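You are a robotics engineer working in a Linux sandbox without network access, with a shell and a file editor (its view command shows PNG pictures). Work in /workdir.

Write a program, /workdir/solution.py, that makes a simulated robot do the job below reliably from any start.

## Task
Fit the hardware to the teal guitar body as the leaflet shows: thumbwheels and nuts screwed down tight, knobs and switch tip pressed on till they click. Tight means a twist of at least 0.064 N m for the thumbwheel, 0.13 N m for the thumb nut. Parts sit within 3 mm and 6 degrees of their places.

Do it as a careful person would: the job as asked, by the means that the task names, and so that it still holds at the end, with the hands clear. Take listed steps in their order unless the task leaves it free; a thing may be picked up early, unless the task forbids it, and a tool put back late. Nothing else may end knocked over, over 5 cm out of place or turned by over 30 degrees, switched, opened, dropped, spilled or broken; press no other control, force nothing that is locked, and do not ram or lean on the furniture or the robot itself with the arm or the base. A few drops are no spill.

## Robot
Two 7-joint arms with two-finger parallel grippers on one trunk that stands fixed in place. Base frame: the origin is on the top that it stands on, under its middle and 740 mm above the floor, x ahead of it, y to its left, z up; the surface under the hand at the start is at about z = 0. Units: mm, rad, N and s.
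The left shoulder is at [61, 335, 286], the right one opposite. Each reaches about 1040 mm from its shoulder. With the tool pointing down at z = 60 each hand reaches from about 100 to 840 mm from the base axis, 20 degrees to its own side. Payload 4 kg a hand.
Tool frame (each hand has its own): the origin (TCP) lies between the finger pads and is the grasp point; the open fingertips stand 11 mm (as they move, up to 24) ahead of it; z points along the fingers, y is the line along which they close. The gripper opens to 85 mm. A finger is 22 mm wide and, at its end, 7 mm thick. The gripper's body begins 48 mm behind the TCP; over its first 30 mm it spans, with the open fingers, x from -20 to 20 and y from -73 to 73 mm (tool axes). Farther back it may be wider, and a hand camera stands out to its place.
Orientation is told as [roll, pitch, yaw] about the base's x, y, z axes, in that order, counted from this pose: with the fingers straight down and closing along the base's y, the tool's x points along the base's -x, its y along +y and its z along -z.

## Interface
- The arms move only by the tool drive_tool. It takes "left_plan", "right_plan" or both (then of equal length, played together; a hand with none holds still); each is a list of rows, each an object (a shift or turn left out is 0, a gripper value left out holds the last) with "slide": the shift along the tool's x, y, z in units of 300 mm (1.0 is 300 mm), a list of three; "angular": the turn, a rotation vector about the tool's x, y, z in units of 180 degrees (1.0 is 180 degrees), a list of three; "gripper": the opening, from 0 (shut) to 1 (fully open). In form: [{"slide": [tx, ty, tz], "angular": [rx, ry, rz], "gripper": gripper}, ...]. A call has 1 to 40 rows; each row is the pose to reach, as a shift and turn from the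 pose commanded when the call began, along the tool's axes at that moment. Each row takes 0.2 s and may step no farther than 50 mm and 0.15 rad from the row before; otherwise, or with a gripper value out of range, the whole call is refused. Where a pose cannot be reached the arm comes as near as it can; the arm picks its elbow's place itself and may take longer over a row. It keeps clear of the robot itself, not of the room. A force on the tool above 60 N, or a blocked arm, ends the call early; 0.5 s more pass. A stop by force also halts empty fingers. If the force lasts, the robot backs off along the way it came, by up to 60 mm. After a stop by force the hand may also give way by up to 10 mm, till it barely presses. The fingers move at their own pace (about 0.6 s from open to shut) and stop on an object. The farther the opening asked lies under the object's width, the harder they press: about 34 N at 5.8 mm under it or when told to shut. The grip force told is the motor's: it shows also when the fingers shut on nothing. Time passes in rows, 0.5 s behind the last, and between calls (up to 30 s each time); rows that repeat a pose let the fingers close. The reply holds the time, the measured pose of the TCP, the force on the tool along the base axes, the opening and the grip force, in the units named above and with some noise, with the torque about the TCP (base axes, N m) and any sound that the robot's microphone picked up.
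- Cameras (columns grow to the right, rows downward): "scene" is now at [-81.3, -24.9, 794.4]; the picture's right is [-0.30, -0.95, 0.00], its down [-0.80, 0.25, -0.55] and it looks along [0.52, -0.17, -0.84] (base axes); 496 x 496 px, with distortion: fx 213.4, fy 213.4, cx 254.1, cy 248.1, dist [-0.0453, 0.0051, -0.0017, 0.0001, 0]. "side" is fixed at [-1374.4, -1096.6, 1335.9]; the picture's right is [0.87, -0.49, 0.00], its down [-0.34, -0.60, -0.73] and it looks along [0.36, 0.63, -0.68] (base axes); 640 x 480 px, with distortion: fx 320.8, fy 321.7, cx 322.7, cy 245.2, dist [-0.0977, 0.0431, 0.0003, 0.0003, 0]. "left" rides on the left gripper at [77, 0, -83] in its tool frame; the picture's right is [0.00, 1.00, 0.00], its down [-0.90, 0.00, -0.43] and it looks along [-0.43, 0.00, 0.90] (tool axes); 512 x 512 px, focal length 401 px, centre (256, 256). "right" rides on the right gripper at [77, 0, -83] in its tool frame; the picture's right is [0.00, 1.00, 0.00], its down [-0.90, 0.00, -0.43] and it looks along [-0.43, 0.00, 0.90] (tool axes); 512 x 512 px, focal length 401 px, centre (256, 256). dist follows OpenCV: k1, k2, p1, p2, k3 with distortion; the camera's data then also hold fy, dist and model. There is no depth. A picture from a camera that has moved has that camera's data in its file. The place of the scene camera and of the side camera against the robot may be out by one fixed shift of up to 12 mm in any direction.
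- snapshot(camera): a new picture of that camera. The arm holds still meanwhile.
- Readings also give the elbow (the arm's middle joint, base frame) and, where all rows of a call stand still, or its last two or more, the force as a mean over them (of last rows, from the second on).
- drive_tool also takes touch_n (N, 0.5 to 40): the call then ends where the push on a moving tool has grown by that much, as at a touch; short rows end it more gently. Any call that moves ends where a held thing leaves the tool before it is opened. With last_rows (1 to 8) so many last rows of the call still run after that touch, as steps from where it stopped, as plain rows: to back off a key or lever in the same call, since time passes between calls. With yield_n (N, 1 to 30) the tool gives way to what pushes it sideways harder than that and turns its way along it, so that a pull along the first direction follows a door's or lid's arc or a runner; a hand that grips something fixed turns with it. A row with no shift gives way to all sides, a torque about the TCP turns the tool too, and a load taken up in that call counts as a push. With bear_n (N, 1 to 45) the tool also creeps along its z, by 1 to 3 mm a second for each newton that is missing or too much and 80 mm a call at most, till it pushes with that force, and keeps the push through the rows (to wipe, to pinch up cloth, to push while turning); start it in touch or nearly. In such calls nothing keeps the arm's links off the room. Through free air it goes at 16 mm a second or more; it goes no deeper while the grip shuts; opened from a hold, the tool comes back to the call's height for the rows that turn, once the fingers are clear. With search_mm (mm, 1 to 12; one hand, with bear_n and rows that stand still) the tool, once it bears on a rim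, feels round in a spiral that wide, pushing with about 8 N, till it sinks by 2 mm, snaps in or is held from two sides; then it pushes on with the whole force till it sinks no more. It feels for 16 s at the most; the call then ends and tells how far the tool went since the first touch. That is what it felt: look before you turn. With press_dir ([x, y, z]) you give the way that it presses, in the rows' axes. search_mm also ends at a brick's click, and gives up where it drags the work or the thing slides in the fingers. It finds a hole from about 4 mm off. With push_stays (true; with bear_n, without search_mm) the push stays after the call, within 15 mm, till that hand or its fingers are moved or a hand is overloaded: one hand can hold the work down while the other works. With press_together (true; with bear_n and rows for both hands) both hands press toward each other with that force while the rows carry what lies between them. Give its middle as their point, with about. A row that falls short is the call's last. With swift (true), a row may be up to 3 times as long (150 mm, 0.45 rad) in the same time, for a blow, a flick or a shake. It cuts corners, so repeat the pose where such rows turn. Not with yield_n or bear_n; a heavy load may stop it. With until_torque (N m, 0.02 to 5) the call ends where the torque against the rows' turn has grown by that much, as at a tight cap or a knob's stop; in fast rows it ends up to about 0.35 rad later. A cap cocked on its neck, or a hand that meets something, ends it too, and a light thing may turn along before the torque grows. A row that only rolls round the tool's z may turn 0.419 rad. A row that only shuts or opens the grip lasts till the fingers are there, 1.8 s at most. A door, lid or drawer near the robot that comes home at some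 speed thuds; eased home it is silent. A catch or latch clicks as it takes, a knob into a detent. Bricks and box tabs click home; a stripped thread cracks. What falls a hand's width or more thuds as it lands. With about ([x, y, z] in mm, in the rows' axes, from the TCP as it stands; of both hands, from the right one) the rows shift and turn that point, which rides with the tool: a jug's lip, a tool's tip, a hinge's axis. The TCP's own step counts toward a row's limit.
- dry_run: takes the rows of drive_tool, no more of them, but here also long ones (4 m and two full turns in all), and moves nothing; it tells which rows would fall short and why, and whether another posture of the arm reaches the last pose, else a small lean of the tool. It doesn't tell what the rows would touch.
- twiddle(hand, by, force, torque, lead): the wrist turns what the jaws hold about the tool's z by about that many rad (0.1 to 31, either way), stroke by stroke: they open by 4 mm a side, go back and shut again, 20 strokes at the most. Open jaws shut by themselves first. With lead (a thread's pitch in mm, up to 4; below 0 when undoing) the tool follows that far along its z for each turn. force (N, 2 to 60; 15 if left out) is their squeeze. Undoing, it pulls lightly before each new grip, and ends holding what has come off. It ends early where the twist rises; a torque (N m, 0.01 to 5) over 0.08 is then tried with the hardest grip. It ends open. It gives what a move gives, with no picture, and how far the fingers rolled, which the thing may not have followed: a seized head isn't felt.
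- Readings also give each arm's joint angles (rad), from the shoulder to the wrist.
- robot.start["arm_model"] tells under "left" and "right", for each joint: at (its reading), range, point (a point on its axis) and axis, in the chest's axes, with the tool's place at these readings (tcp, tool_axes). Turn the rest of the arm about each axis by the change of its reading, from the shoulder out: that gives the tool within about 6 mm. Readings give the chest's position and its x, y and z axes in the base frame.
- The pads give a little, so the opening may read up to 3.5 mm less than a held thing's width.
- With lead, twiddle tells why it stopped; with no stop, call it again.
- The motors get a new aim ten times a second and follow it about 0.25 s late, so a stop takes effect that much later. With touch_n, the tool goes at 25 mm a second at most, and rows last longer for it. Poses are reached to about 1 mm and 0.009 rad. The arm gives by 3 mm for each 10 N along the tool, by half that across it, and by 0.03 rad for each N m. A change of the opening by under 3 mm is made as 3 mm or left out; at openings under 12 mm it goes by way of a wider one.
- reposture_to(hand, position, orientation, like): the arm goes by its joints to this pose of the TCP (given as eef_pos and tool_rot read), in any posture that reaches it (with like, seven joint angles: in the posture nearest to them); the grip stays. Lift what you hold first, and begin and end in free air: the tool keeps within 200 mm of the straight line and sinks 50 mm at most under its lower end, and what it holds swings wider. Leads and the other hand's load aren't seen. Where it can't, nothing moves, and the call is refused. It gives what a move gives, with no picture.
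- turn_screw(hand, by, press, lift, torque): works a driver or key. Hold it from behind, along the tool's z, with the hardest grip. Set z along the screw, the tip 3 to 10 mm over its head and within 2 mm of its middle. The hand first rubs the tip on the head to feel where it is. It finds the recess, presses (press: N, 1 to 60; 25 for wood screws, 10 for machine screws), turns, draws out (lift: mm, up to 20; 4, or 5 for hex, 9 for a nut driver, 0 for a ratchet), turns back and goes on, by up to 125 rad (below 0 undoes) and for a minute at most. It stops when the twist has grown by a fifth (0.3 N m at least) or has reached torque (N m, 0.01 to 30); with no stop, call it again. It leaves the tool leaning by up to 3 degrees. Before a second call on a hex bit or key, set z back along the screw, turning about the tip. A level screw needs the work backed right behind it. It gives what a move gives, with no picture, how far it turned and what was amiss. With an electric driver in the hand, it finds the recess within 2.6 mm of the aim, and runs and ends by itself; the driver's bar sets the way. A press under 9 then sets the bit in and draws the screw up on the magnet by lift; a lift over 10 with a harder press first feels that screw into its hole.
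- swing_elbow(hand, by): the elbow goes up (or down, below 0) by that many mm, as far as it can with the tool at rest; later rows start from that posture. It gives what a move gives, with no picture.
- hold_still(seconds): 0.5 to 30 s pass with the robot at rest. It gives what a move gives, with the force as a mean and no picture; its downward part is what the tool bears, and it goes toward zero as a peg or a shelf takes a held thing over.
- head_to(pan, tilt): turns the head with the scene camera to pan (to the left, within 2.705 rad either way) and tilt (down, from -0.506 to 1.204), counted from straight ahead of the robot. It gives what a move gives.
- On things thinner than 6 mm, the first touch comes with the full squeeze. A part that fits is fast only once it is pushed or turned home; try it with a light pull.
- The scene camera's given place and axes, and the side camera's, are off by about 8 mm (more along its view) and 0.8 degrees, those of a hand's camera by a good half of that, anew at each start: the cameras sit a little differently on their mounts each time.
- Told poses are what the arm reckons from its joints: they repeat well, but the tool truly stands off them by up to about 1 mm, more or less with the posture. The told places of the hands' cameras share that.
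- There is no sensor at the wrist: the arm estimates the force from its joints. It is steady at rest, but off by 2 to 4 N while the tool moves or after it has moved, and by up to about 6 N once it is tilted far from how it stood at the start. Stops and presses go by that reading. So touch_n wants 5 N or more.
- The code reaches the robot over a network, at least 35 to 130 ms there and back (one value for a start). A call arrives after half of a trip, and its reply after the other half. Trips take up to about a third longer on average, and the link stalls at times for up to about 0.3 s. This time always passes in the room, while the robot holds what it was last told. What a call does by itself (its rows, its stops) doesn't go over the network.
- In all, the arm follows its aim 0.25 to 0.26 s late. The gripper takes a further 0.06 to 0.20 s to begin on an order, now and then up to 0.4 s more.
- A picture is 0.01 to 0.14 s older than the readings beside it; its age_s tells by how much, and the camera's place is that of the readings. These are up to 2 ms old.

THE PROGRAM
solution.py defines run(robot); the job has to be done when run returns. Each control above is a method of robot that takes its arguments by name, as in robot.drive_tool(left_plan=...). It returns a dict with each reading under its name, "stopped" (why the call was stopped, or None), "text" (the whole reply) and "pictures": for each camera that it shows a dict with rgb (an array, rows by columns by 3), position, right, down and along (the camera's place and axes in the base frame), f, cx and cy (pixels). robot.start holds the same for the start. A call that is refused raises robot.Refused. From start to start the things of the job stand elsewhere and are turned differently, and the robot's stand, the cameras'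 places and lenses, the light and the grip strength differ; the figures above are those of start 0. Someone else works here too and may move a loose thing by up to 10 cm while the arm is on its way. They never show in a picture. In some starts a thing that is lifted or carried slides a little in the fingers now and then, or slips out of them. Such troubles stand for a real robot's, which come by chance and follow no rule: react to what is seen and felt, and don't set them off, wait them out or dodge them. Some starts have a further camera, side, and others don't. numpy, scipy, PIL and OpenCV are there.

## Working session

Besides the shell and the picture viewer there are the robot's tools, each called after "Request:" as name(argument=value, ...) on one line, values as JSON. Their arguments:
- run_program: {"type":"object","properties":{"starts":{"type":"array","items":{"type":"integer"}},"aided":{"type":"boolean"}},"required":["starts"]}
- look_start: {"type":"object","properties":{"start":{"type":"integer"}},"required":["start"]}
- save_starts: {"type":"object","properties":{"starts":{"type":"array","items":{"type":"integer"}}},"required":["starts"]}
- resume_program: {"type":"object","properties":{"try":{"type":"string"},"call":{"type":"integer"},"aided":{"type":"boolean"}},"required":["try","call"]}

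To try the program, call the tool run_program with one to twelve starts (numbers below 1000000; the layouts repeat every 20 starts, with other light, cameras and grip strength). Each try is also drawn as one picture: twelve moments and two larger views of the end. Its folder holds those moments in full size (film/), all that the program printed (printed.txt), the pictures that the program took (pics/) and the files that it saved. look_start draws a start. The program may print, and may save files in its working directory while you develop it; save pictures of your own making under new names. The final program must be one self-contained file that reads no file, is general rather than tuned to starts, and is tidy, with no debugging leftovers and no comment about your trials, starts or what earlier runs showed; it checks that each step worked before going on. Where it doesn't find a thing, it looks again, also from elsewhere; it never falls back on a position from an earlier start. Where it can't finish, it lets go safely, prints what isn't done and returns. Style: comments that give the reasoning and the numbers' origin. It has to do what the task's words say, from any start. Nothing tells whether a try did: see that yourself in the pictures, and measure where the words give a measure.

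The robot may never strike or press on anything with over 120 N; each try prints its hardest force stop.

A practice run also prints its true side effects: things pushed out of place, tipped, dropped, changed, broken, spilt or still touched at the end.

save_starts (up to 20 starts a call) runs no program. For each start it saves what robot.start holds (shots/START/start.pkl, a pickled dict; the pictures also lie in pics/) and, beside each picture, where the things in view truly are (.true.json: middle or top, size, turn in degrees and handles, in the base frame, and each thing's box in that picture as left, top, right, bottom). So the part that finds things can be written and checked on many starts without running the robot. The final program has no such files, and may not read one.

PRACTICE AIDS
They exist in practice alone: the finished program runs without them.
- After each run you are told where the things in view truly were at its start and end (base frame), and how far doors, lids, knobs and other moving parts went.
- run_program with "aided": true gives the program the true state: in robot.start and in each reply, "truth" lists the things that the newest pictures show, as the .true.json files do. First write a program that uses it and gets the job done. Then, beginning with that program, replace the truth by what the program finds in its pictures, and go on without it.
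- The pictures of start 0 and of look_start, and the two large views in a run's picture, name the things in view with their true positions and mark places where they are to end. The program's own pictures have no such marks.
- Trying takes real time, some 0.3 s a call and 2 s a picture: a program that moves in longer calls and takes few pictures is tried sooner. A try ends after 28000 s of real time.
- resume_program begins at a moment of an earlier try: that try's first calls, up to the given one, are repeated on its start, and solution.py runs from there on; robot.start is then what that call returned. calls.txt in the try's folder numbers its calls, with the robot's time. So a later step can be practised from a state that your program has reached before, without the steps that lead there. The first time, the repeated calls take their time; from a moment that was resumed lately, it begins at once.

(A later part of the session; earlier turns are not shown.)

```bash
cd /workdir; cat src/d_*.py src/e_*.py src/f_*.py src/g_*.py
```

```text
# ---------------------------------------------------------------- obstacles

AMPLE = 12.0    # a gap beyond which more room is no gain


class Rod:
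    def __init__(self, start, end, radius):
        self.start, self.span, self.radius = np.array(start, float), np.subtract(end, start), radius

    def gaps(self, centres, radii):
        offset = centres - self.start
        share = np.clip(offset @ self.span / (self.span @ self.span), 0, 1)
        return np.linalg.norm(offset - share[..., None] * self.span, axis=-1) - self.radius - radii


class Prism:
    """A polygon, widened by a margin, that stands on the table and reaches up to top."""

    def __init__(self, polygon, top, margin=0.0):
        self.polygon, self.top, self.margin = np.asarray(polygon, float)[:, :2], top, margin
        self.middle = self.polygon.mean(0)
        self.radius = np.linalg.norm(self.polygon - self.middle, axis=1).max()

    def gaps(self, centres, radii):
        above = np.maximum(centres[..., 2] - self.top, 0)
        level = np.maximum(np.linalg.norm(centres[..., :2] - self.middle, axis=-1) - self.radius, 0)
        # Only near balls are worth the exact distance.
        near = np.hypot(level, above) < radii + 30
        offset = centres[near][:, None, :2] - self.polygon
        edges = np.roll(self.polygon, -1, 0) - self.polygon
        share = np.clip((offset * edges).sum(-1) / (edges * edges).sum(-1), 0, 1)
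        crossed = (offset[..., 1] < 0) != (offset[..., 1] < edges[:, 1])
        crossed &= (offset[..., 0] * edges[:, 1] < offset[..., 1] * edges[:, 0]) == (edges[:, 1] > 0)
        level[near] = np.linalg.norm(offset - share[..., None] * edges, axis=-1).min(1) * (crossed.sum(1) % 2 == 0)
        gaps = np.hypot(np.maximum(level - self.margin, 0), above) - radii
        # Heights are known well, so whatever passes over the top is as good as clear.
        return np.where(above > radii, np.maximum(gaps, AMPLE), gaps)


def hull(points):
    return cv2.convexHull(np.asarray(points, np.float32)[:, :2].copy())[:, 0].astype(float)


def circle(diameter, x=0.0, y=0.0, corners=24):
    """The polygon whose sides touch the circle."""
    angles, radius = np.arange(corners) * 2 * math.pi / corners, diameter / 2 / math.cos(math.pi / corners)
    return np.stack([x + radius * np.cos(angles), y + radius * np.sin(angles)], 1)


def box(length, width, x=0.0, y=0.0):
    return np.array([(-1, -1), (1, -1), (1, 1), (-1, 1)]) * [length / 2, width / 2] + [x, y]


# The robot's fixed parts, measured in its own pictures: the mast's foot, bracket, pole and head,
# and each arm's column with the socket box behind it.
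ROBOT_FEET = [Prism(circle(104), 50), Prism(box(150, 66, -18), 118)]
ROBOT_FEET += [Prism(polygon, top) for x, y, _ in SHOULDERS.values()
               for polygon, top in ((circle(96, x, y), 335), (box(50, 70, x - 40, y), 130))]
MAST = [Rod((0, 0, 100), (-170, 0, 700), 25), Rod((-170, 0, 700), (-90, 0, 800), 80)]


# ---------------------------------------------------------------- fitting shapes to edges

class Edges:
    """Points on a thing's edges, each with the edge's direction and the normals of its two faces.

    A smooth edge, as between the facets of a cylinder, shows only where it is the silhouette."""

    def __init__(self, points, tangents, faces, smooth):
        self.points, self.tangents, self.faces, self.smooth = points, tangents, faces, smooth

    def __add__(self, other):
        return Edges(*map(np.concatenate, zip(vars(self).values(), vars(other).values())))

    def __getitem__(self, chosen):
        return Edges(*(values[chosen] for values in vars(self).values()))

    def moved(self, pose):
        return Edges(pose.apply(self.points), self.tangents @ pose.R.T, self.faces @ pose.R.T, self.smooth)

    def seen_from(self, eye):
        facing = (unit(eye - self.points)[:, None] * self.faces).sum(-1)
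        return np.where(self.smooth, facing.prod(1) < 0, facing.max(1) > 0.2)


def join(edges):
    return functools.reduce(Edges.__add__, edges)


def edge(start, end, faces, smooth=False):
    count = math.ceil(np.linalg.norm(end - start) / 3)
    points = start + np.outer((np.arange(count) + 0.5) / count, end - start)
    return Edges(points, np.tile(unit(end - start), (count, 1)), np.tile(faces, (count, 1, 1)), np.full(count, smooth))


def lifted(polygon, z):
    return np.column_stack([polygon, np.full(len(polygon), float(z))])


def rim(polygon, z, face=UP, walled=False):
    """The edge round a counter-clockwise polygon on a level face; walled if the face ends there."""
    corners = lifted(polygon, z)
    return join(edge(a, b, [face, np.cross(unit(b - a), UP) if walled else face])
                for a, b in zip(corners, np.roll(corners, -1, 0)))


def solid(polygon, low, high, rounding=0.0):
    """The edges of an upright prism. A rounded top edge shows halfway round its bend, 0.3 radii in and down."""
    corners = lifted(polygon, low)
    walls = np.cross(unit(np.roll(corners, -1, 0) - corners), UP)
    uprights = [edge(corner, corner + (high - low - rounding) * UP, faces, len(polygon) > 8)
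                for corner, faces in zip(corners, zip(walls, np.roll(walls, 1, 0)))]
    top = polygon * (1 - 0.6 * rounding / np.ptp(polygon, axis=0))
    return join([rim(top, high - 0.3 * rounding, UP, True), rim(polygon, low, -UP, True), *uprights])


def contrast(steps):
    return np.linalg.norm(steps, axis=-1)


def trace(view, edges, reach, strength=contrast):
    """Look across each edge, up to reach pixels, for the strongest step in colour.

    Returns which points are in view, the pixels found, the direction searched and the strengths."""
    pixels = view.project(edges.points)
    along = unit(view.project(edges.points + 0.1 * edges.tangents) - pixels)
    across = along[:, ::-1] * [-1, 1]
    shown = view.shows(pixels) & edges.seen_from(view.camera.p)
    pixels, along, across = pixels[shown], along[shown], across[shown]
    offsets = np.arange(-reach - 1, reach + 1.1, 0.25)
    lines = pixels[:, None] + offsets[:, None] * across[:, None]
    profile = sum(view.colours(lines + k * along[:, None]) for k in (-1, 0, 1)) / 3
    steps, offsets = strength(profile[:, 8:] - profile[:, :-8]), offsets[4:-4]
    # Of two edges the nearer is preferred, and a slope at the window's end is no edge.
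    peaks = (steps[:, 1:-1] >= steps[:, :-2]) & (steps[:, 1:-1] > steps[:, 2:])
    merit = peaks * steps[:, 1:-1] / (1 + 2 * (offsets[1:-1] / reach) ** 2)
    row, k = np.arange(len(steps)), merit.argmax(1) + 1
    before, best, after = steps[row, k - 1], steps[row, k], steps[row, k + 1]
    fine = np.clip(0.125 * (before - after) / np.minimum(before - 2 * best + after, -1e-6), -0.2, 0.2)
    return shown, pixels + (offsets[k] + fine)[:, None] * across, across, np.maximum(best, 0) * peaks.any(1)


def fit_edges(scene, spread, reaches, strength=contrast):
    """Find the values x for which scene(x), a list of (view, edges), lies on the pictures' edges.

    spread is how far each value may be expected from 0. Returns x and, for each view, the number
    of points in view and how many of them lie on an edge."""
    spread = np.maximum(spread, 1e-6)
    x = np.zeros(len(spread))
    for reach in reaches:
        traced = [trace(view, edges, reach, strength) for view, edges in scene(x)]

        def misses(values):
            return np.concatenate([((view.project(edges.points[shown]) - pixels) * across).sum(1)
                                   for (view, edges), (shown, pixels, across, _) in zip(scene(values), traced)])

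        miss = misses(x)
        slopes = np.stack([misses(x + step) - miss for step in np.diag(spread) * 1e-3], 1) * 1e3
        clear = clearness(np.concatenate([t[3] for t in traced]))
        # Cauchy weights; the fit is linear enough to keep one set of slopes while they settle.
        step = np.zeros(len(x))
        for scale in (reach, reach / 2, reach / 4, reach / 4, reach / 4):
            weights = clear / (scale ** 2 + (miss + slopes @ step) ** 2)
            step = -np.linalg.solve(slopes.T * weights @ slopes + np.eye(len(x)), slopes.T * weights @ miss + x / spread)
        x = x + step * spread
    on_edge = clear * np.exp(-(miss + slopes @ step) ** 2 / 2)
    counts = [len(t[3]) for t in traced]
    return x, np.array(counts), np.array([part.sum() for part in np.split(on_edge, np.cumsum(counts)[:-1])])


def clearness(strength):
    """0 to 1. The pictures' grain makes steps of up to about 8 of 255 levels."""
    return strength ** 4 / (strength ** 4 + 12.0 ** 4)


def nudged(pose, x, axes=np.eye(3)):
    """The pose shifted by x[:3] and turned about its origin by x[3:6], both along these axes."""
    return Pose(pose.p + axes @ x[:3], turn(axes @ x[3:6]) @ pose.R)


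def agreement(view, edges, shifts, most=1000):
    """For each shift, the sum of how well the picture's edges run along these; each counts up to 1."""
    edges = edges[edges.seen_from(view.camera.p)]
    every = 1 + len(edges.points) // most
    points, tangents = edges.points[::every], edges.tangents[::every]
    if not len(points):
        return np.zeros(len(shifts))
    dx, dy = unit(view.project(points + 0.1 * tangents) - view.project(points)).T
    pixels = view.project(points + shifts[:, None])
    alike = (sample(view.directions, pixels) * np.stack([dx * dx - dy * dy, 2 * dx * dy], -1)).sum(-1)
    return every * (alike * view.shows(pixels)).sum(-1)


def locate(views, edges, pose, spread, axes=np.eye(3), x=(0,), y=(0,), z=(0,), roll=(0,), pitch=(0,), yaw=(0,)):
    """Fit a rigid shape to the pictures, starting from the best of all these nudges to its pose.

    Returns the pose and, for each view, a match from 0 to 1: the share of the edges that lie where
    the pose puts them and run its way. What is out of view counts against it beyond half of the shape."""
    shifts, turns = np.array(list(itertools.product(x, y, z)), float), list(itertools.product(roll, pitch, yaw))
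    start = pose
    if len(shifts) * len(turns) > 1:
        turned = [edges.moved(nudged(pose, np.r_[0.0, 0, 0, angles], axes)) for angles in turns]
        scores = np.array([sum(agreement(view, shape, shifts @ axes.T, 150) for view in views) for shape in turned])
        i, j = np.unravel_index(scores.argmax(), scores.shape)
        start = nudged(pose, np.r_[shifts[j], turns[i]], axes)

    def scene(values):
        moved = edges.moved(nudged(start, values, axes))
        return [(view, moved) for view in views]

    values, shown, found = fit_edges(scene, spread, (4, 3, 2, 2))
    along, facing = np.array([(max(0, agreement(view, shape, np.zeros((1, 3)))[0]), shape.seen_from(view.camera.p).sum())
                              for view, shape in scene(values)]).T
    return nudged(start, values, axes), np.sqrt(found * along) / np.maximum(shown, facing / 2 + 1)


def span(reach, step=1.0):
    """Even steps through 0 that reach about so far to each side."""
    count = round(reach / step)
    return np.arange(-count, count + 1) * step


# ---------------------------------------------------------------- the guitar body

# The body's frame: the origin is the middle of the bridge pickup's cavity on the top face, x points
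# to the neck. All sizes were measured in the hand cameras' pictures.
MAT_TOP, BODY_TOP = 2.0, 46.0
OUTLINE = np.array([
    (-187, 0), (-182, 55), (-165, 98), (-135, 132), (-100, 148), (-70, 151), (-35, 141), (5, 119), (35, 107),
    (65, 105), (110, 114), (160, 125), (190, 117), (212, 88), (205, 70), (188, 50), (190, 27), (190, -30),
    (160, -35), (146, -50), (155, -68), (178, -82), (182, -98), (165, -112), (120, -112), (65, -105),
    (30, -111), (-10, -132), (-45, -148), (-80, -152), (-120, -141), (-160, -106), (-181, -58)], float)
CAVITIES = [box(39.3, 71.2), box(39.3, 71.2, 97)]
NECK_POCKET = box(50, 53.7, 153.1)
POCKET_EDGES = rim(NECK_POCKET, 0)[rim(NECK_POCKET, 0).points[:, 0] < 175]     # it is open towards the neck
RECESS_EDGES = rim(CAVITIES[0], 0) + rim(CAVITIES[1], 0) + POCKET_EDGES
POSTS, STUDS = [(-41, -37), (-41, 37)], [(-91, -41), (-91, 41)]
POTS = [(-13, -98), (-63, -116), (-113, -106), (-148, -68)]
PINS, SWITCH = [(52, -72), (112, -75)], (152, 84)
# What stands on the body, as (polygon, foot, top). Shafts show 0.5 mm thinner than they are.
FITTINGS = [(circle(diameter, *at, corners=16), low, high) for places, diameter, low, high in (
    (POSTS, 12, 0, 2), (POSTS, 4.5, 2, 19.5), (STUDS, 5.5, 0, 30), (POTS, 5.3, 2, 13.5),
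    (PINS, 12, 0, 6), (PINS, 3.5, 6, 13.5), ([SWITCH], 11, 0, 6), ([SWITCH], 3, 6, 20)) for at in places]
FITTINGS += [(circle(11, corners=6)[::-1, ::-1] + at, 0, 2) for at in POTS]
LANDMARKS = join([RECESS_EDGES, *(solid(*fitting) for fitting in FITTINGS)])


def wood_to_teal(steps):
    return steps @ [-1.0, 1.0, 1.0]


def spot_body(view, grid, yaws):
    """Match the outline to the picture's teal. Returns the score (about 1 for the body) and the pose."""
    pixels = view.project(grid.at(BODY_TOP))
    red, green, blue = np.moveaxis(view.colours(pixels), -1, 0)
    teal = (green > 1.15 * red + 3) & (blue > 1.03 * red)
    # The varnish mirrors the lamps, so white counts neither for nor against.
    glare = np.minimum(red, blue) > (np.median(green[teal]) if teal.any() else 255)
    evidence = (np.where(teal, 1.0, np.where(glare, 0.0, -1.0)) * view.shows(pixels)).astype(np.float32)
    patch = Grid((-260, -260), (260 + grid.cell / 2,) * 2, grid.cell)
    border = np.ones((int(40 / grid.cell) | 1,) * 2)
    matches = []
    for yaw in yaws:
        outline, *recesses = [polygon @ turn_z(yaw)[:2, :2].T for polygon in [OUTLINE, NECK_POCKET] + CAVITIES]
        inside = patch.fill(outline)
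        template = (1.5 * inside - 0.5 * cv2.dilate(inside, border) - 4.0 * patch.fill(*recesses)) / inside.sum()
        scores = cv2.filter2D(evidence, -1, template.astype(np.float32), borderType=cv2.BORDER_CONSTANT)
        matches.append((scores.max(), upright([*grid.xy.reshape(-1, 2)[scores.argmax()], BODY_TOP], yaw)))
    return max(matches, key=lambda match: match[0])


def respot_body(view, body, reach):
    grid = Grid(body.p[:2] - 260 - reach, body.p[:2] + 260 + reach, 3)
    return spot_body(view, grid, body.yaw + np.radians(np.arange(-30, 31, 2)))


def calibrate(views, body):
    """Fit the camera's mount and the body's pose to the recesses' edges, seen from all round.

    Returns both, and the share of the edges that were found where the fit puts them."""
    def scene(x):
        edges = RECESS_EDGES.moved(nudged(body, x[6:]))
        return [(view.remount(x[:6]), edges) for view in views]

    spread = [6, 6, 8, 0.012, 0.012, 0.012, 10, 10, 3, 0, 0, 0.05]
    x, shown, found = fit_edges(scene, spread, (25, 25, 20, 16, 12, 8, 6, 4, 3, 2), wood_to_teal)
    scene(x)
    return x[:6], nudged(body, x[6:]), found.sum() / max(shown.sum(), 1)


def mat_colour(views, body):
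    """The mat is the dull, dark ground round the body."""
    around = body.apply(lifted(np.vstack([OUTLINE * 1.12, OUTLINE * 1.2]), MAT_TOP - BODY_TOP))
    colours = np.vstack([view.colours(view.project(around))[view.shows(view.project(around))] for view in views])
    dull = (colours.max(1) < 1.35 * colours.min(1)) & (colours[:, 1] < 140)
    if dull.sum() < 8:
        raise Trouble('the mat round the body is not in view')
    return np.median(colours[dull], 0)


# ---------------------------------------------------------------- the parts

# Bounds on View.tones (light, warm, lime). Steel mirrors the room, so its light varies most.
STEEL = (0.1, -0.15, -0.06), (1.6, 0.25, 0.06)
GOLD = (0.0, 0.7, 0.2), (1.6, 2.2, 0.7)
BLACK = (-1.3, -0.1, -0.05), (0.6, 0.28, 0.06)
MIXED = (-0.2, -0.15, -0.06), (1.6, 0.9, 0.25)      # steel with gold on it
WHITE = (0.7, -0.05, -0.04), (1.5, 0.2, 0.05)
CREAM = (0.6, 0.22, 0.04), (1.4, 0.55, 0.16)
ORANGE = (-0.4, 0.85, -0.15), (1.0, 2.4, 0.45)
MAT = (-0.9, -0.12, -0.04), (0.7, 0.11, 0.04)
WOOD = (-0.4, 0.4, 0.02), (1.0, 0.72, 0.12)


def within(tones, bounds):
    """1 inside the bounds, falling to 0 outside."""
    beyond = np.maximum(0, np.maximum(bounds[0] - tones, tones - bounds[1]))
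    return np.exp(-((beyond / [0.15, 0.08, 0.04]) ** 2).sum(-1))


class Posture:
    """One way for a part to lie: what shows from above, in a level frame under its middle."""

    def __init__(self, kind, polygons, height, period, offset=Pose()):
        self.kind, self.height, self.period = kind, height, period
        self.offset = offset        # the part's own frame
        self.edges = join(rim(polygon, height) for polygon in polygons)
        grid = Grid((-65, -65), (65, 65), 0.5)
        inside = grid.fill(polygons[0])
        self.face = grid.at(height)[cv2.erode(inside - grid.fill(*polygons[1:]), np.ones((5, 5))) > 0][::7]
        self.around = grid.at(0)[cv2.dilate(inside, np.ones((33, 33))) > cv2.dilate(inside, np.ones((29, 29)))][::23]


class Kind:
    """A sort of part. Its frame has the origin under its middle and, once fitted, the body's axes."""

    def __init__(self, name, paint, outline, height, period, seats, entry, low, holes=(), marks=(),
                 rest=0.0, rounding=0.0):
        self.name, self.paint, self.outline, self.height = name, paint, outline, height
        self.period = period        # the turn after which it looks the same; 0 for a round one
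        self.seats = [Pose(seat) for seat in seats]     # where it belongs, in the body's frame
        self.entry = entry          # how high over the body it first meets what it slides over or into
        self.low = low              # how far above its underside the fingertips end
        self.rest = rest            # how high above the table it is kept
        self.marks = np.array([[*mark.mean(0), height] for mark in marks])
        self.radius = np.linalg.norm(outline, axis=1).max()
        self.corners = np.vstack([lifted(outline, 0), lifted(outline, height)])
        self.blocks = [self.corners]    # its convex pieces
        self.edges = join([solid(outline, 0, height, rounding), *(rim(polygon, height) for polygon in [*holes, *marks])])
        self.proud = self.edges[self.edges.points[:, 2] + seats[0][2] > -0.1]     # what shows once it is fitted
        self.standing = Posture(self, [outline, *holes, *marks], height, period)
        self.lying = None
        if not period and not rest:
            self.lying = Posture(self, [box(height, 2 * self.radius)], self.radius, math.pi,
                                 Pose((-height / 2, 0, self.radius), turn_y(math.pi / 2)))

    def alike(self):
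        """The turns that leave it as it is."""
        return [upright((0, 0, 0), yaw) for yaw in np.arange(0, 6.28, self.period or math.pi / 12)]


def bores(diameter, *places):
    return [circle(diameter, *at, corners=12) for at in places or [(0, 0)]]


POLES = [circle(5, x, y, 8) for x in (-9, 9) for y in range(-25, 26, 10)]
SADDLES = [box(5.4, 8.6, 0, 10.4 * (k - 2.5)) for k in range(6)]
GUARD_OUTLINE = np.array([(-56, 2), (-40, -19), (30, -25), (54, -20), (43, 22), (-54, 22)], float)

WHEEL = Kind('thumbwheel', STEEL, circle(19), 8, 0, [(*at, 2) for at in POSTS], 20, 1.3, bores(5.2))
BRIDGE = Kind('bridge', MIXED, box(14, 88), 9, math.pi, [(-41, 0, 10)], 20, 1.5,
              bores(5.8, (0, -37), (0, 37)), SADDLES)
SPACER = Kind('spacer', BLACK, circle(16), 8, 0, [(*at, 0) for at in STUDS], 30, 1.6, bores(6.6))
TAILPIECE = Kind('tailpiece', STEEL, box(18, 102), 12, math.pi, [(-91, 0, 8)], 30, 2, bores(6.8, (0, -41), (0, 41)))
NUT = Kind('thumb nut', GOLD, circle(19), 12, 0, [(*at, 20) for at in STUDS], 30, 3, bores(6.2))
BLACK_PICKUP = Kind('bridge pickup', BLACK, box(38, 70), 22, math.pi, [(0, 0, -12)], 0, 13.5, marks=POLES, rounding=3)
SILVER_PICKUP = Kind('neck pickup', STEEL, box(38, 70), 22, math.pi, [(97, 0, -12)], 0, 13.5, marks=POLES, rounding=3)
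RING = Kind('pickup ring', CREAM, box(48, 92), 8, math.pi, [(0, 0, 0), (97, 0, 0)], 10, 1.6, [box(39.5, 71.7)])
RING.blocks = [np.vstack([lifted(wall, 0), lifted(wall, 8)]) for side in (-1, 1)
               for wall in (box(4.3, 92, 21.9 * side), box(48, 10.2, 0, 40.9 * side))]
GUARD = Kind('pickguard', WHITE, GUARD_OUTLINE, 3, 2 * math.pi, [(82, -72, 6)], 13.5, -1,
             bores(5.3, (-30, 0), (30, -3)), rest=12)
SWITCH_RING = Kind('switch ring', BLACK, circle(33), 3, 0, [(*SWITCH, 0)], 6, -0.7, [circle(13)], rest=12)
TIP = Kind('switch tip', ORANGE, circle(12), 16, 0, [(*SWITCH, 10)], 20, 4, rounding=1)
TONE_KNOB = Kind('tone knob', BLACK, circle(25), 16, 0, [(*at, 2) for at in POTS[2:]], 13.5, 3, rounding=1)
VOLUME_KNOB = Kind('volume knob', CREAM, circle(25), 16, 0, [(*at, 2) for at in POTS[:2]], 13.5, 3, rounding=1)
LEAFLET_ORDER = [WHEEL, BRIDGE, SPACER, TAILPIECE, NUT, BLACK_PICKUP, SILVER_PICKUP, RING, GUARD, SWITCH_RING,
                 TIP, TONE_KNOB, VOLUME_KNOB]


# The task asks for 0.064 and 0.13 N m; half as much again covers the noise of the wrist's reading.
TORQUES = {WHEEL: 0.1, NUT: 0.2}
THREADS = {WHEEL: 5.0, NUT: 6.0}    # how far above its seat a part meets its thread
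PITCH = 1.0
PRESSED_ON = (TIP, TONE_KNOB, VOLUME_KNOB)
PICKUPS = (BLACK_PICKUP, SILVER_PICKUP)


class Part:
    def __init__(self, kind, pose):
        self.kind, self.pose = kind, pose
        self.ends_known = False     # of a lying part: whether it has been seen which end has the hole
        self.fast = False           # whether it has been screwed tight or has clicked
        self.home = None            # once it is fitted: which of its kind's seats it has taken,
        self.seat = None            # and its measured pose in the body's frame

    @property
    def middle(self):
        return self.pose.apply(UP * self.kind.height / 2)

    @property
    def lies(self):
        return abs(self.pose.R[2, 2]) < 0.5

    @property
    def inverted(self):
        return self.pose.R[2, 2] <= -0.5

    @property
    def frame(self):
        """The level frame on the ground under it. If it lies, x points from its underside to its top."""
        if self.lies:
            return upright(self.middle - UP * self.kind.radius, math.atan2(self.pose.R[1, 2], self.pose.R[0, 2]))
        return upright(self.middle - UP * self.kind.height / 2, self.pose.yaw)

    def swap_ends(self):
        self.pose = self.pose @ Pose(UP * self.kind.height, turn_y(math.pi))

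    def prism(self):
        corners = self.pose.apply(self.kind.corners)
        if self.seat is not None:
            return Prism(hull(corners), corners[:, 2].max(), 0.7)
        return Prism(hull(corners), corners[:, 2].max() + 2, 2)

    def measure(self, views, edges, reach, rises):
        """Fit its edges to the pictures, up to reach to the side and by these rises from its pose.

        Returns the match. If that is poor the part may lie on something or lean, and that is tried too."""
        frame, radius = self.frame, self.kind.radius
        own, turns = frame.inverse() @ self.pose, bool(self.kind.period or self.lies)
        edges, yaws = edges.moved(own), span(2 * turns) * 1.2 / radius
        level, leaning = [1, 1, 1, 0, 0, 0.05 * turns], [1, 1, 1, 0.04, 0.04, 0.05 * turns]
        pose, match = locate(views, edges, frame, level, frame.R, span(reach), span(reach), rises, yaw=yaws)
        # A step of tilt moves the rim by 1.6 mm; a part caught on one edge leans by up to 0.4 rad.
        half_x, half_y = np.ptp(self.kind.outline, axis=0) / 2
        wider = [(level, dict(x=span(9, 1.5), y=span(9, 1.5), z=np.arange(-12, 28, 1.5), yaw=2 * yaws)),
                 (leaning, dict(x=span(3, 1.5), y=span(3, 1.5), z=span(7.5, 1.5),
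                                roll=span(min(8 / half_y, 0.4), 1.6 / half_y), pitch=span(min(8 / half_x, 0.4), 1.6 / half_x)))]
        for spread, ranges in wider:
            if match.mean() < 0.72:
                other, other_match = locate(views, edges, pose, spread, frame.R, **ranges)
                if other_match.mean() > match.mean() + 0.07:
                    log('      wider', pose.local(other.p), Rotation.from_matrix(other.R @ pose.R.T).as_rotvec(degrees=True), match, other_match)  # DEV
                    pose, match = other, other_match
        self.pose = pose @ own
        return match

    def shows_hole(self, view, z):
        """Whether its end at height z is darker in the middle. Light falls off towards the table, so the
        middle is compared with its two level sides."""
        across = unit(np.cross(self.pose.R[:, 2], UP)) if self.lies else self.pose.R[:, 0]
        along = np.cross(self.pose.R[:, 2], across)
        points = self.pose.apply(UP * z) + span(4, 0.5)[:, None, None] * across + span(1)[:, None] * along
        light = view.colours(view.project(points)).mean((1, 2))
        log('      hole', z, light.round())  # DEV
        return light[4:-4].min() < 0.8 * (light[:2].mean() + light[-2:].mean()) / 2
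```

```bash
cd /workdir; cat src/h_*.py src/i_*.py
```

```text
# ---------------------------------------------------------------- the table and what stands on it

def ground_kinds(view, points):
    """For each point, whether the picture shows mat, wood or the teal body there."""
    pixels = view.project(points)
    tones = view.tones(sample(cv2.blur(view.rgb, (3, 3)), pixels))
    return np.array([within(tones, MAT) > 0.6, within(tones, WOOD) > 0.6, tones[..., 1] < -0.15]) & view.shows(pixels)


def shaped(mask, operation, size):
    """A morphological operation with a disc that is size cells wide."""
    disc = cv2.getStructuringElement(cv2.MORPH_ELLIPSE, (size, size))
    return cv2.morphologyEx(mask.astype(np.uint8), operation, disc) > 0


class Room:
    """The room above the table. Whatever a camera has looked through onto bare ground is free;
    the rest is taken as filled, up to a little over the leaflet's 265 mm."""
    CELL, LEVELS = 6, 47

    def __init__(self, views, body, prisms):
        self.grid = grid = Grid((-120, body.p[1] - 800), (900, body.p[1] + 800), self.CELL)
        ground = grid.at(MAT_TOP / 2)
        mat, wood, _ = np.sum([ground_kinds(view, ground) for view in views], 0)
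        shown = np.sum([view.shows(view.project(ground)) for view in views], 0)
        outline = body.apply(lifted(OUTLINE, 0))
        guitar = shaped(grid.fill(outline), cv2.MORPH_DILATE, 7)
        # Dark grey is mat only if it joins the ground round the body: shade looks just the same.
        pieces, _ = ndimage.label(shaped((2 * mat > shown) | guitar, cv2.MORPH_OPEN, 7))
        on_mat = (pieces == grid.lookup(pieces.astype(np.float32), body.p[None])[0]) & (2 * mat > shown)
        self.mat = cv2.boxPoints(cv2.minAreaRect(grid.xy[on_mat].astype(np.float32)))
        self.on_mat = grid.fill(self.mat)
        table = hull(np.vstack([grid.xy[shaped(wood > 0, cv2.MORPH_OPEN, 5)], self.mat]))
        self.wall = table[:, 0].max()
        clear, blocked = np.sum([self.carve(view, outline, prisms) for view in views], 0, np.uint8)
        levels = np.arange(self.LEVELS)[:, None, None] * self.CELL
        heights = np.where(clear > 0, levels, self.LEVELS * self.CELL).min(0)
        # Other kits stand beyond the mat's ends. Their glass valves let the ground show, but not their caps.
        along, ends = body.local(ground)[..., 0], body.local(lifted(self.mat, 0))[:, 0]
        beyond = (along < ends.min()) | (along > ends.max())
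        caps = (clear == 0) & (blocked > 1) & (np.roll(clear, -2, 0) > 0) & (levels < 120) & beyond
        heights = np.maximum(heights, (caps * (levels + self.CELL)).max(0))
        # The body, the parts and the robot's own feet, which stand before x = 130, have exact shapes instead.
        tall = (heights > 30) & (grid.fill(table) > 0) & (ground[..., 0] > 130) & (grid.fill(outline) == 0)
        tall = shaped(tall, cv2.MORPH_OPEN, 3)
        # Their wooden holder passes for table too, so they get a low, wide foot.
        foot = tall | shaped(tall, cv2.MORPH_DILATE, 5) & beyond
        self.heights = np.where(tall, heights, 30 * foot)
        free = self.heights[..., None] <= np.arange(self.LEVELS + 30) * self.CELL
        self.space = ndimage.distance_transform_edt(free) * self.CELL
        level = (self.on_mat == 1) & (mat > 0), (self.on_mat == 0) & (wood > 0) & (ground[..., 0] > 130)
        self.flat = sum(ndimage.distance_transform_edt(ndimage.binary_fill_holes(area) & ~foot & (self.on_mat == 1 - k))
                        for k, area in enumerate(level)) * self.CELL

    def bare(self, view, grid):
        mat, wood, _ = ground_kinds(view, grid.at(MAT_TOP / 2))
        return wood | mat & (grid.fill(self.mat) > 0)

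    def carve(self, view, outline, prisms):
        """For each level and cell, whether this camera looks past it at the ground, and whether at something else."""
        grid, eye = self.grid, view.camera.p
        fine = Grid(grid.low, grid.xy[-1, -1], 3)

        def cast(xy, z):
            return eye[:2] + (xy[..., :2] - eye[:2]) * eye[2] / max(eye[2] - z, 1)

        parts = fine.fill(*(hull(np.vstack([prism.polygon, cast(prism.polygon, prism.top)])) for prism in prisms))
        guitar = shaped(fine.fill(outline, cast(outline, BODY_TOP)), cv2.MORPH_DILATE, 5)
        shown = view.shows(view.project(fine.at(0)))
        strange = shown & ~(self.bare(view, fine) | guitar & ground_kinds(view, fine.at(0))[2])
        # Glass and print have gaps that pass for ground: specks go, then gaps are closed and a margin is added.
        strange = shaped(strange & ~shaped(parts, cv2.MORPH_DILATE, 5), cv2.MORPH_OPEN, 3)
        strange = shaped(shaped(strange, cv2.MORPH_CLOSE, 13), cv2.MORPH_DILATE, 3)
        verdict = (shaped(shown, cv2.MORPH_ERODE, 5) * (1 + strange)).astype(np.uint8)
        verdicts = np.array([sample(verdict, fine.pixels(cast(grid.xy, z)), cv2.INTER_NEAREST, cv2.BORDER_CONSTANT)
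                             * (z < eye[2] - 40) for z in range(0, self.LEVELS * self.CELL, self.CELL)])
        return verdicts == 1, verdicts == 2

    def floor(self, point):
        return MAT_TOP * float(self.grid.lookup(self.on_mat, np.array([point]))[0])

    def gaps(self, centres, radii):
        cells = (centres - [*self.grid.low, 0]) / self.CELL
        space = ndimage.map_coordinates(self.space, np.moveaxis(cells, -1, 0), order=1, mode='nearest')
        return np.minimum(space - self.CELL / 2, self.wall - centres[..., 0]) - radii


# ---------------------------------------------------------------- finding parts

def propose(field, grid, posture):
    """Where the edges in a field of directions run like the posture's, as (score, place, yaw)."""
    shrink = 2 if posture.kind.radius > 20 else 1
    field = cv2.resize(field, None, fx=1 / shrink, fy=1 / shrink, interpolation=cv2.INTER_AREA)
    (rows, columns, _), half = field.shape, math.ceil(60 / shrink)
    # The field's rows run along x, so an edge at the angle a to x has the doubled angle pi - 2a there.
    agreement = [np.pad(cv2.transform(field, 100 * np.array([[-math.cos(a), math.sin(a)]])).astype(np.int16), half)
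                 for a in np.arange(16) * math.pi / 8]
    yaws = np.arange(0, posture.period or 0.01, math.pi / (20 * shrink))
    sums = np.zeros((len(yaws), rows, columns), np.int16)
    for total, yaw in zip(sums, yaws):
        edges = posture.edges.moved(upright((0, 0, 0), yaw))
        bins = np.round(np.arctan2(edges.tangents[:, 1], edges.tangents[:, 0]) * 16 / math.pi).astype(int) % 16
        for direction, (i, j) in zip(bins, np.round(edges.points[:, :2] / shrink).astype(int) + half):
            total += agreement[direction][i:i + rows, j:j + columns]
    best = sums.max(0) / (100 * len(posture.edges.points))
    peaks = np.argwhere((best >= cv2.dilate(best, np.ones((9, 9)))) & (best > (0.3 if posture.period else 0.45)))
    return [(best[i, j], grid.low + shrink * np.array([i, j]) + (shrink - 1) / 2, yaws[sums[:, i, j].argmax()])
            for i, j in peaks]


def paint_fits(view, posture, frame):
    """0 to 1: whether the picture has the part's colours there."""
    kind = posture.kind
    colours = view.colours(view.project(frame.apply(posture.face)))
    tones = view.tones(np.median(colours, 0))
    fit = within(tones, kind.paint)
    # Under a lamp's glare gold turns as white as steel; such a picture tells little.
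    if np.median(colours[:, 1]) > 235 and kind.paint in (STEEL, GOLD):
        fit = max(fit, 0.8)
    if kind is TIP:
        # Orange is far redder than gold; their tones differ little where there is hardly any blue.
        fit *= tones[1] / 2 - tones[2] > 0.38
    if kind in PICKUPS:
        # Black shines too, so the poles decide: steel on the black one, gold on the silver one.
        lighter = view.tones(np.median(view.colours(view.project(frame.apply(kind.marks))), 0))[0] > tones[0] + 0.15
        fit = within(tones, (BLACK[0], STEEL[1])) * (lighter == (kind is BLACK_PICKUP))
    return float(fit)


def sightings(view, postures, room):
    """What may be parts in these postures, each given with its floor's height, as (score, posture, frame)."""
    grid, fields = view.footprint(), {}
    grounds = room.bare(view, grid).astype(np.uint8), ground_kinds(view, grid.at(BODY_TOP))[2].astype(np.uint8)
    for posture, foot in postures:
        bare = grounds[int(foot > BODY_TOP / 2)]
        z = 4 * round((foot + posture.height) / 4)
        if z not in fields:
            pixels = view.project(grid.at(z))
            # Wood grain stays under 2.5 levels a mm.
            fields[z] = directions(view.colours(pixels), 0.8, 2.5) * view.shows(pixels)[..., None]
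        for _, place, yaw in sorted(propose(fields[z], grid, posture), key=lambda p: -p[0])[:25]:
            frame = upright([*place, foot], yaw)
            # Parts lie on bare ground, unlike their pictures on the leaflet and the knobs of other things.
            free = min(1.0, grid.lookup(bare, frame.apply(posture.around)).mean() / 0.5)
            if free * paint_fits(view, posture, frame) > 0.4:
                frame, match = locate([view], posture.kind.edges.moved(posture.offset), frame,
                                      [1, 1, 0, 0, 0, 0.05 * bool(posture.period)])
                yield match[0] * free * paint_fits(view, posture, frame), posture, frame


def search(views, postures, room):
    """Join the sightings of several pictures to parts, as (score, part), the best first."""
    groups = []
    for number, view in enumerate(views):
        for score, posture, frame in sorted(sightings(view, postures, room), key=lambda s: -s[0]):
            group = next((g for g in groups if g[0] is posture and np.linalg.norm(g[1].p - frame.p) < 8), None)
            if group is None:
                groups.append([posture, frame, {number: score}])
            else:
                if score > max(group[2].values()):
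                    group[1] = frame
                group[2].setdefault(number, score)
    found = []
    for posture, frame, scores in groups:
        # A part may be hidden in the other pictures, but a second sighting makes it surer.
        first, second = sorted([*scores.values(), 0], reverse=True)[:2]
        found.append((0.75 * first + 0.25 * max(second, first / 2), Part(posture.kind, frame @ posture.offset)))
    return sorted(found, key=lambda item: -item[0])


def select(found, known, least=0.42):
    """Take as many parts of each kind as are missing, where nothing better lies already."""
    parts = list(known)
    for score, part in found:
        missing = len(part.kind.seats) > sum(other.kind is part.kind for other in parts)
        core = part.middle + 0.8 * (part.pose.apply(part.kind.corners) - part.middle)
        points = np.vstack([core, part.middle]) * [1, 1, 0]
        if score > least and missing and not any(other.prism().gaps(points, 0.01).min() < 0 for other in parts):
            parts.append(part)
    return parts[len(known):]


# ---------------------------------------------------------------- grips

SPARE = 10.0    # how much wider than a part the fingers open for it

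# Where the fingers may close on a part, in its frame: the camera's heading, the width between the pads,
# the place between them, and how far above its underside the fingertips end. The cost ranks the choices.
Hold = collections.namedtuple('Hold', 'cost heading width x y low')
Grip = collections.namedtuple('Grip', 'cost width tool')


def holds(kind):
    quarter = math.pi / 2
    if kind in (BRIDGE, TAILPIECE):
        return [Hold(abs(y) / 25, quarter, np.ptp(kind.outline[:, 0]), 0, y, kind.low) for y in (0, -18, 18)]
    if kind in PICKUPS:
        return [Hold(0, quarter, 38, 0, 0, kind.low), Hold(0.2, 0, 70, 0, 0, kind.low)]
    if kind is RING:
        # Beside the bridge there is no room for a finger, so a ring may also go by its 10 mm end wall,
        # with the inner finger above the pickup.
        return ([Hold(abs(y) / 25, quarter, 48, 0, y, kind.low) for y in (0, -20, 20)]
                + [Hold(0.6, 0, 10.2, 0, y, 4.5) for y in (-40.9, 40.9)])
    if kind is GUARD:
        # One pad lies flat on its straight edge, 22 mm from its origin.
        return [Hold(abs(x) / 25, heading, width, x, 22 - width / 2, kind.low)
                for heading in (0, math.pi) for x, width in ((0, 45.4), (-25, 43.2), (25, 47))]
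    return [Hold(0, 0, 2 * kind.outline[0, 0], 0, 0, kind.low)]


def tool_for(hold, lean, corner):
    """The tool's pose with the pads' lowest corner at the hold's height, this far along the heading."""
    axes = tool_axes(hold.heading, lean)
    lowest = turn_z(hold.heading)[:, 0] * corner + [hold.x, hold.y, hold.low]
    return Pose(lowest - axes @ [-math.copysign(PAD_HALF, lean), 0, tip_reach(hold.width)], axes)


def gripped(tool, part):
    """The part's pose in the tool's frame once the pads have set it square between them."""
    held = tool.inverse() @ part.pose
    closing = held.R[1]
    square = unit(closing * ([0, 0, 1] if abs(closing[2]) > 0.7 else [1, 1, 0]))
    middle = Pose(UP * part.kind.height / 2)
    return held @ middle @ Pose(R=turn(np.cross(square, closing))) @ middle.inverse()


def grips(part):
    """The ways to grip a part, in its level frame, the best first."""
    kind, found = part.kind, []
    choices, height = holds(kind), kind.height
    if part.lies:
        # By its sides or by its ends, and at least 2 mm below its axis.
        height = kind.radius + 1
        choices = [Hold(0, heading, width, 0, 0, max(1.3, kind.radius - 8))
                   for heading, width in zip(np.arange(4) * math.pi / 2, [choices[0].width, kind.height] * 2)]
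    # Raised by 2.2 mm the fingertips clear the mat's edge beside a part on the bare table.
    for hold, rise in itertools.product(choices, (0, 2.2, 4)):
        hold = hold._replace(cost=hold.cost + rise / 4, low=hold.low + rise)
        for lean in (0, 0.15, -0.15, 0.3, -0.3, 0.45, -0.45, 0.6):
            # A leaning pad reaches deepest at its corner, so the corner is brought to 6 mm from the middle.
            corner = -math.copysign(6 if lean else PAD_HALF, lean)
            if height - hold.low - 6 * math.tan(abs(lean)) >= min(3, height / 2):
                found.append(Grip(hold.cost + 0.3 * bool(lean) + 2.5 * abs(lean), hold.width, tool_for(hold, lean, corner)))
        if part.lies and hold.heading == math.pi and height - hold.low >= 3:
            # Taken at 62 degrees towards its hole, it stands on the hole when the hand leans 28 degrees
            # the other way. The pads cover 6.5 mm of its length and stay clear of the table both times.
            for lean in (1.08, 0.96, 0.84):
                corner = 6.5 - kind.height / 2 - (kind.radius - hold.low) / math.tan(lean)
                found.append(Grip(hold.cost + 0.5 + 3 * (1.08 - lean), hold.width, tool_for(hold, lean, corner)))
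    return sorted(found, key=lambda grip: grip.cost)
```

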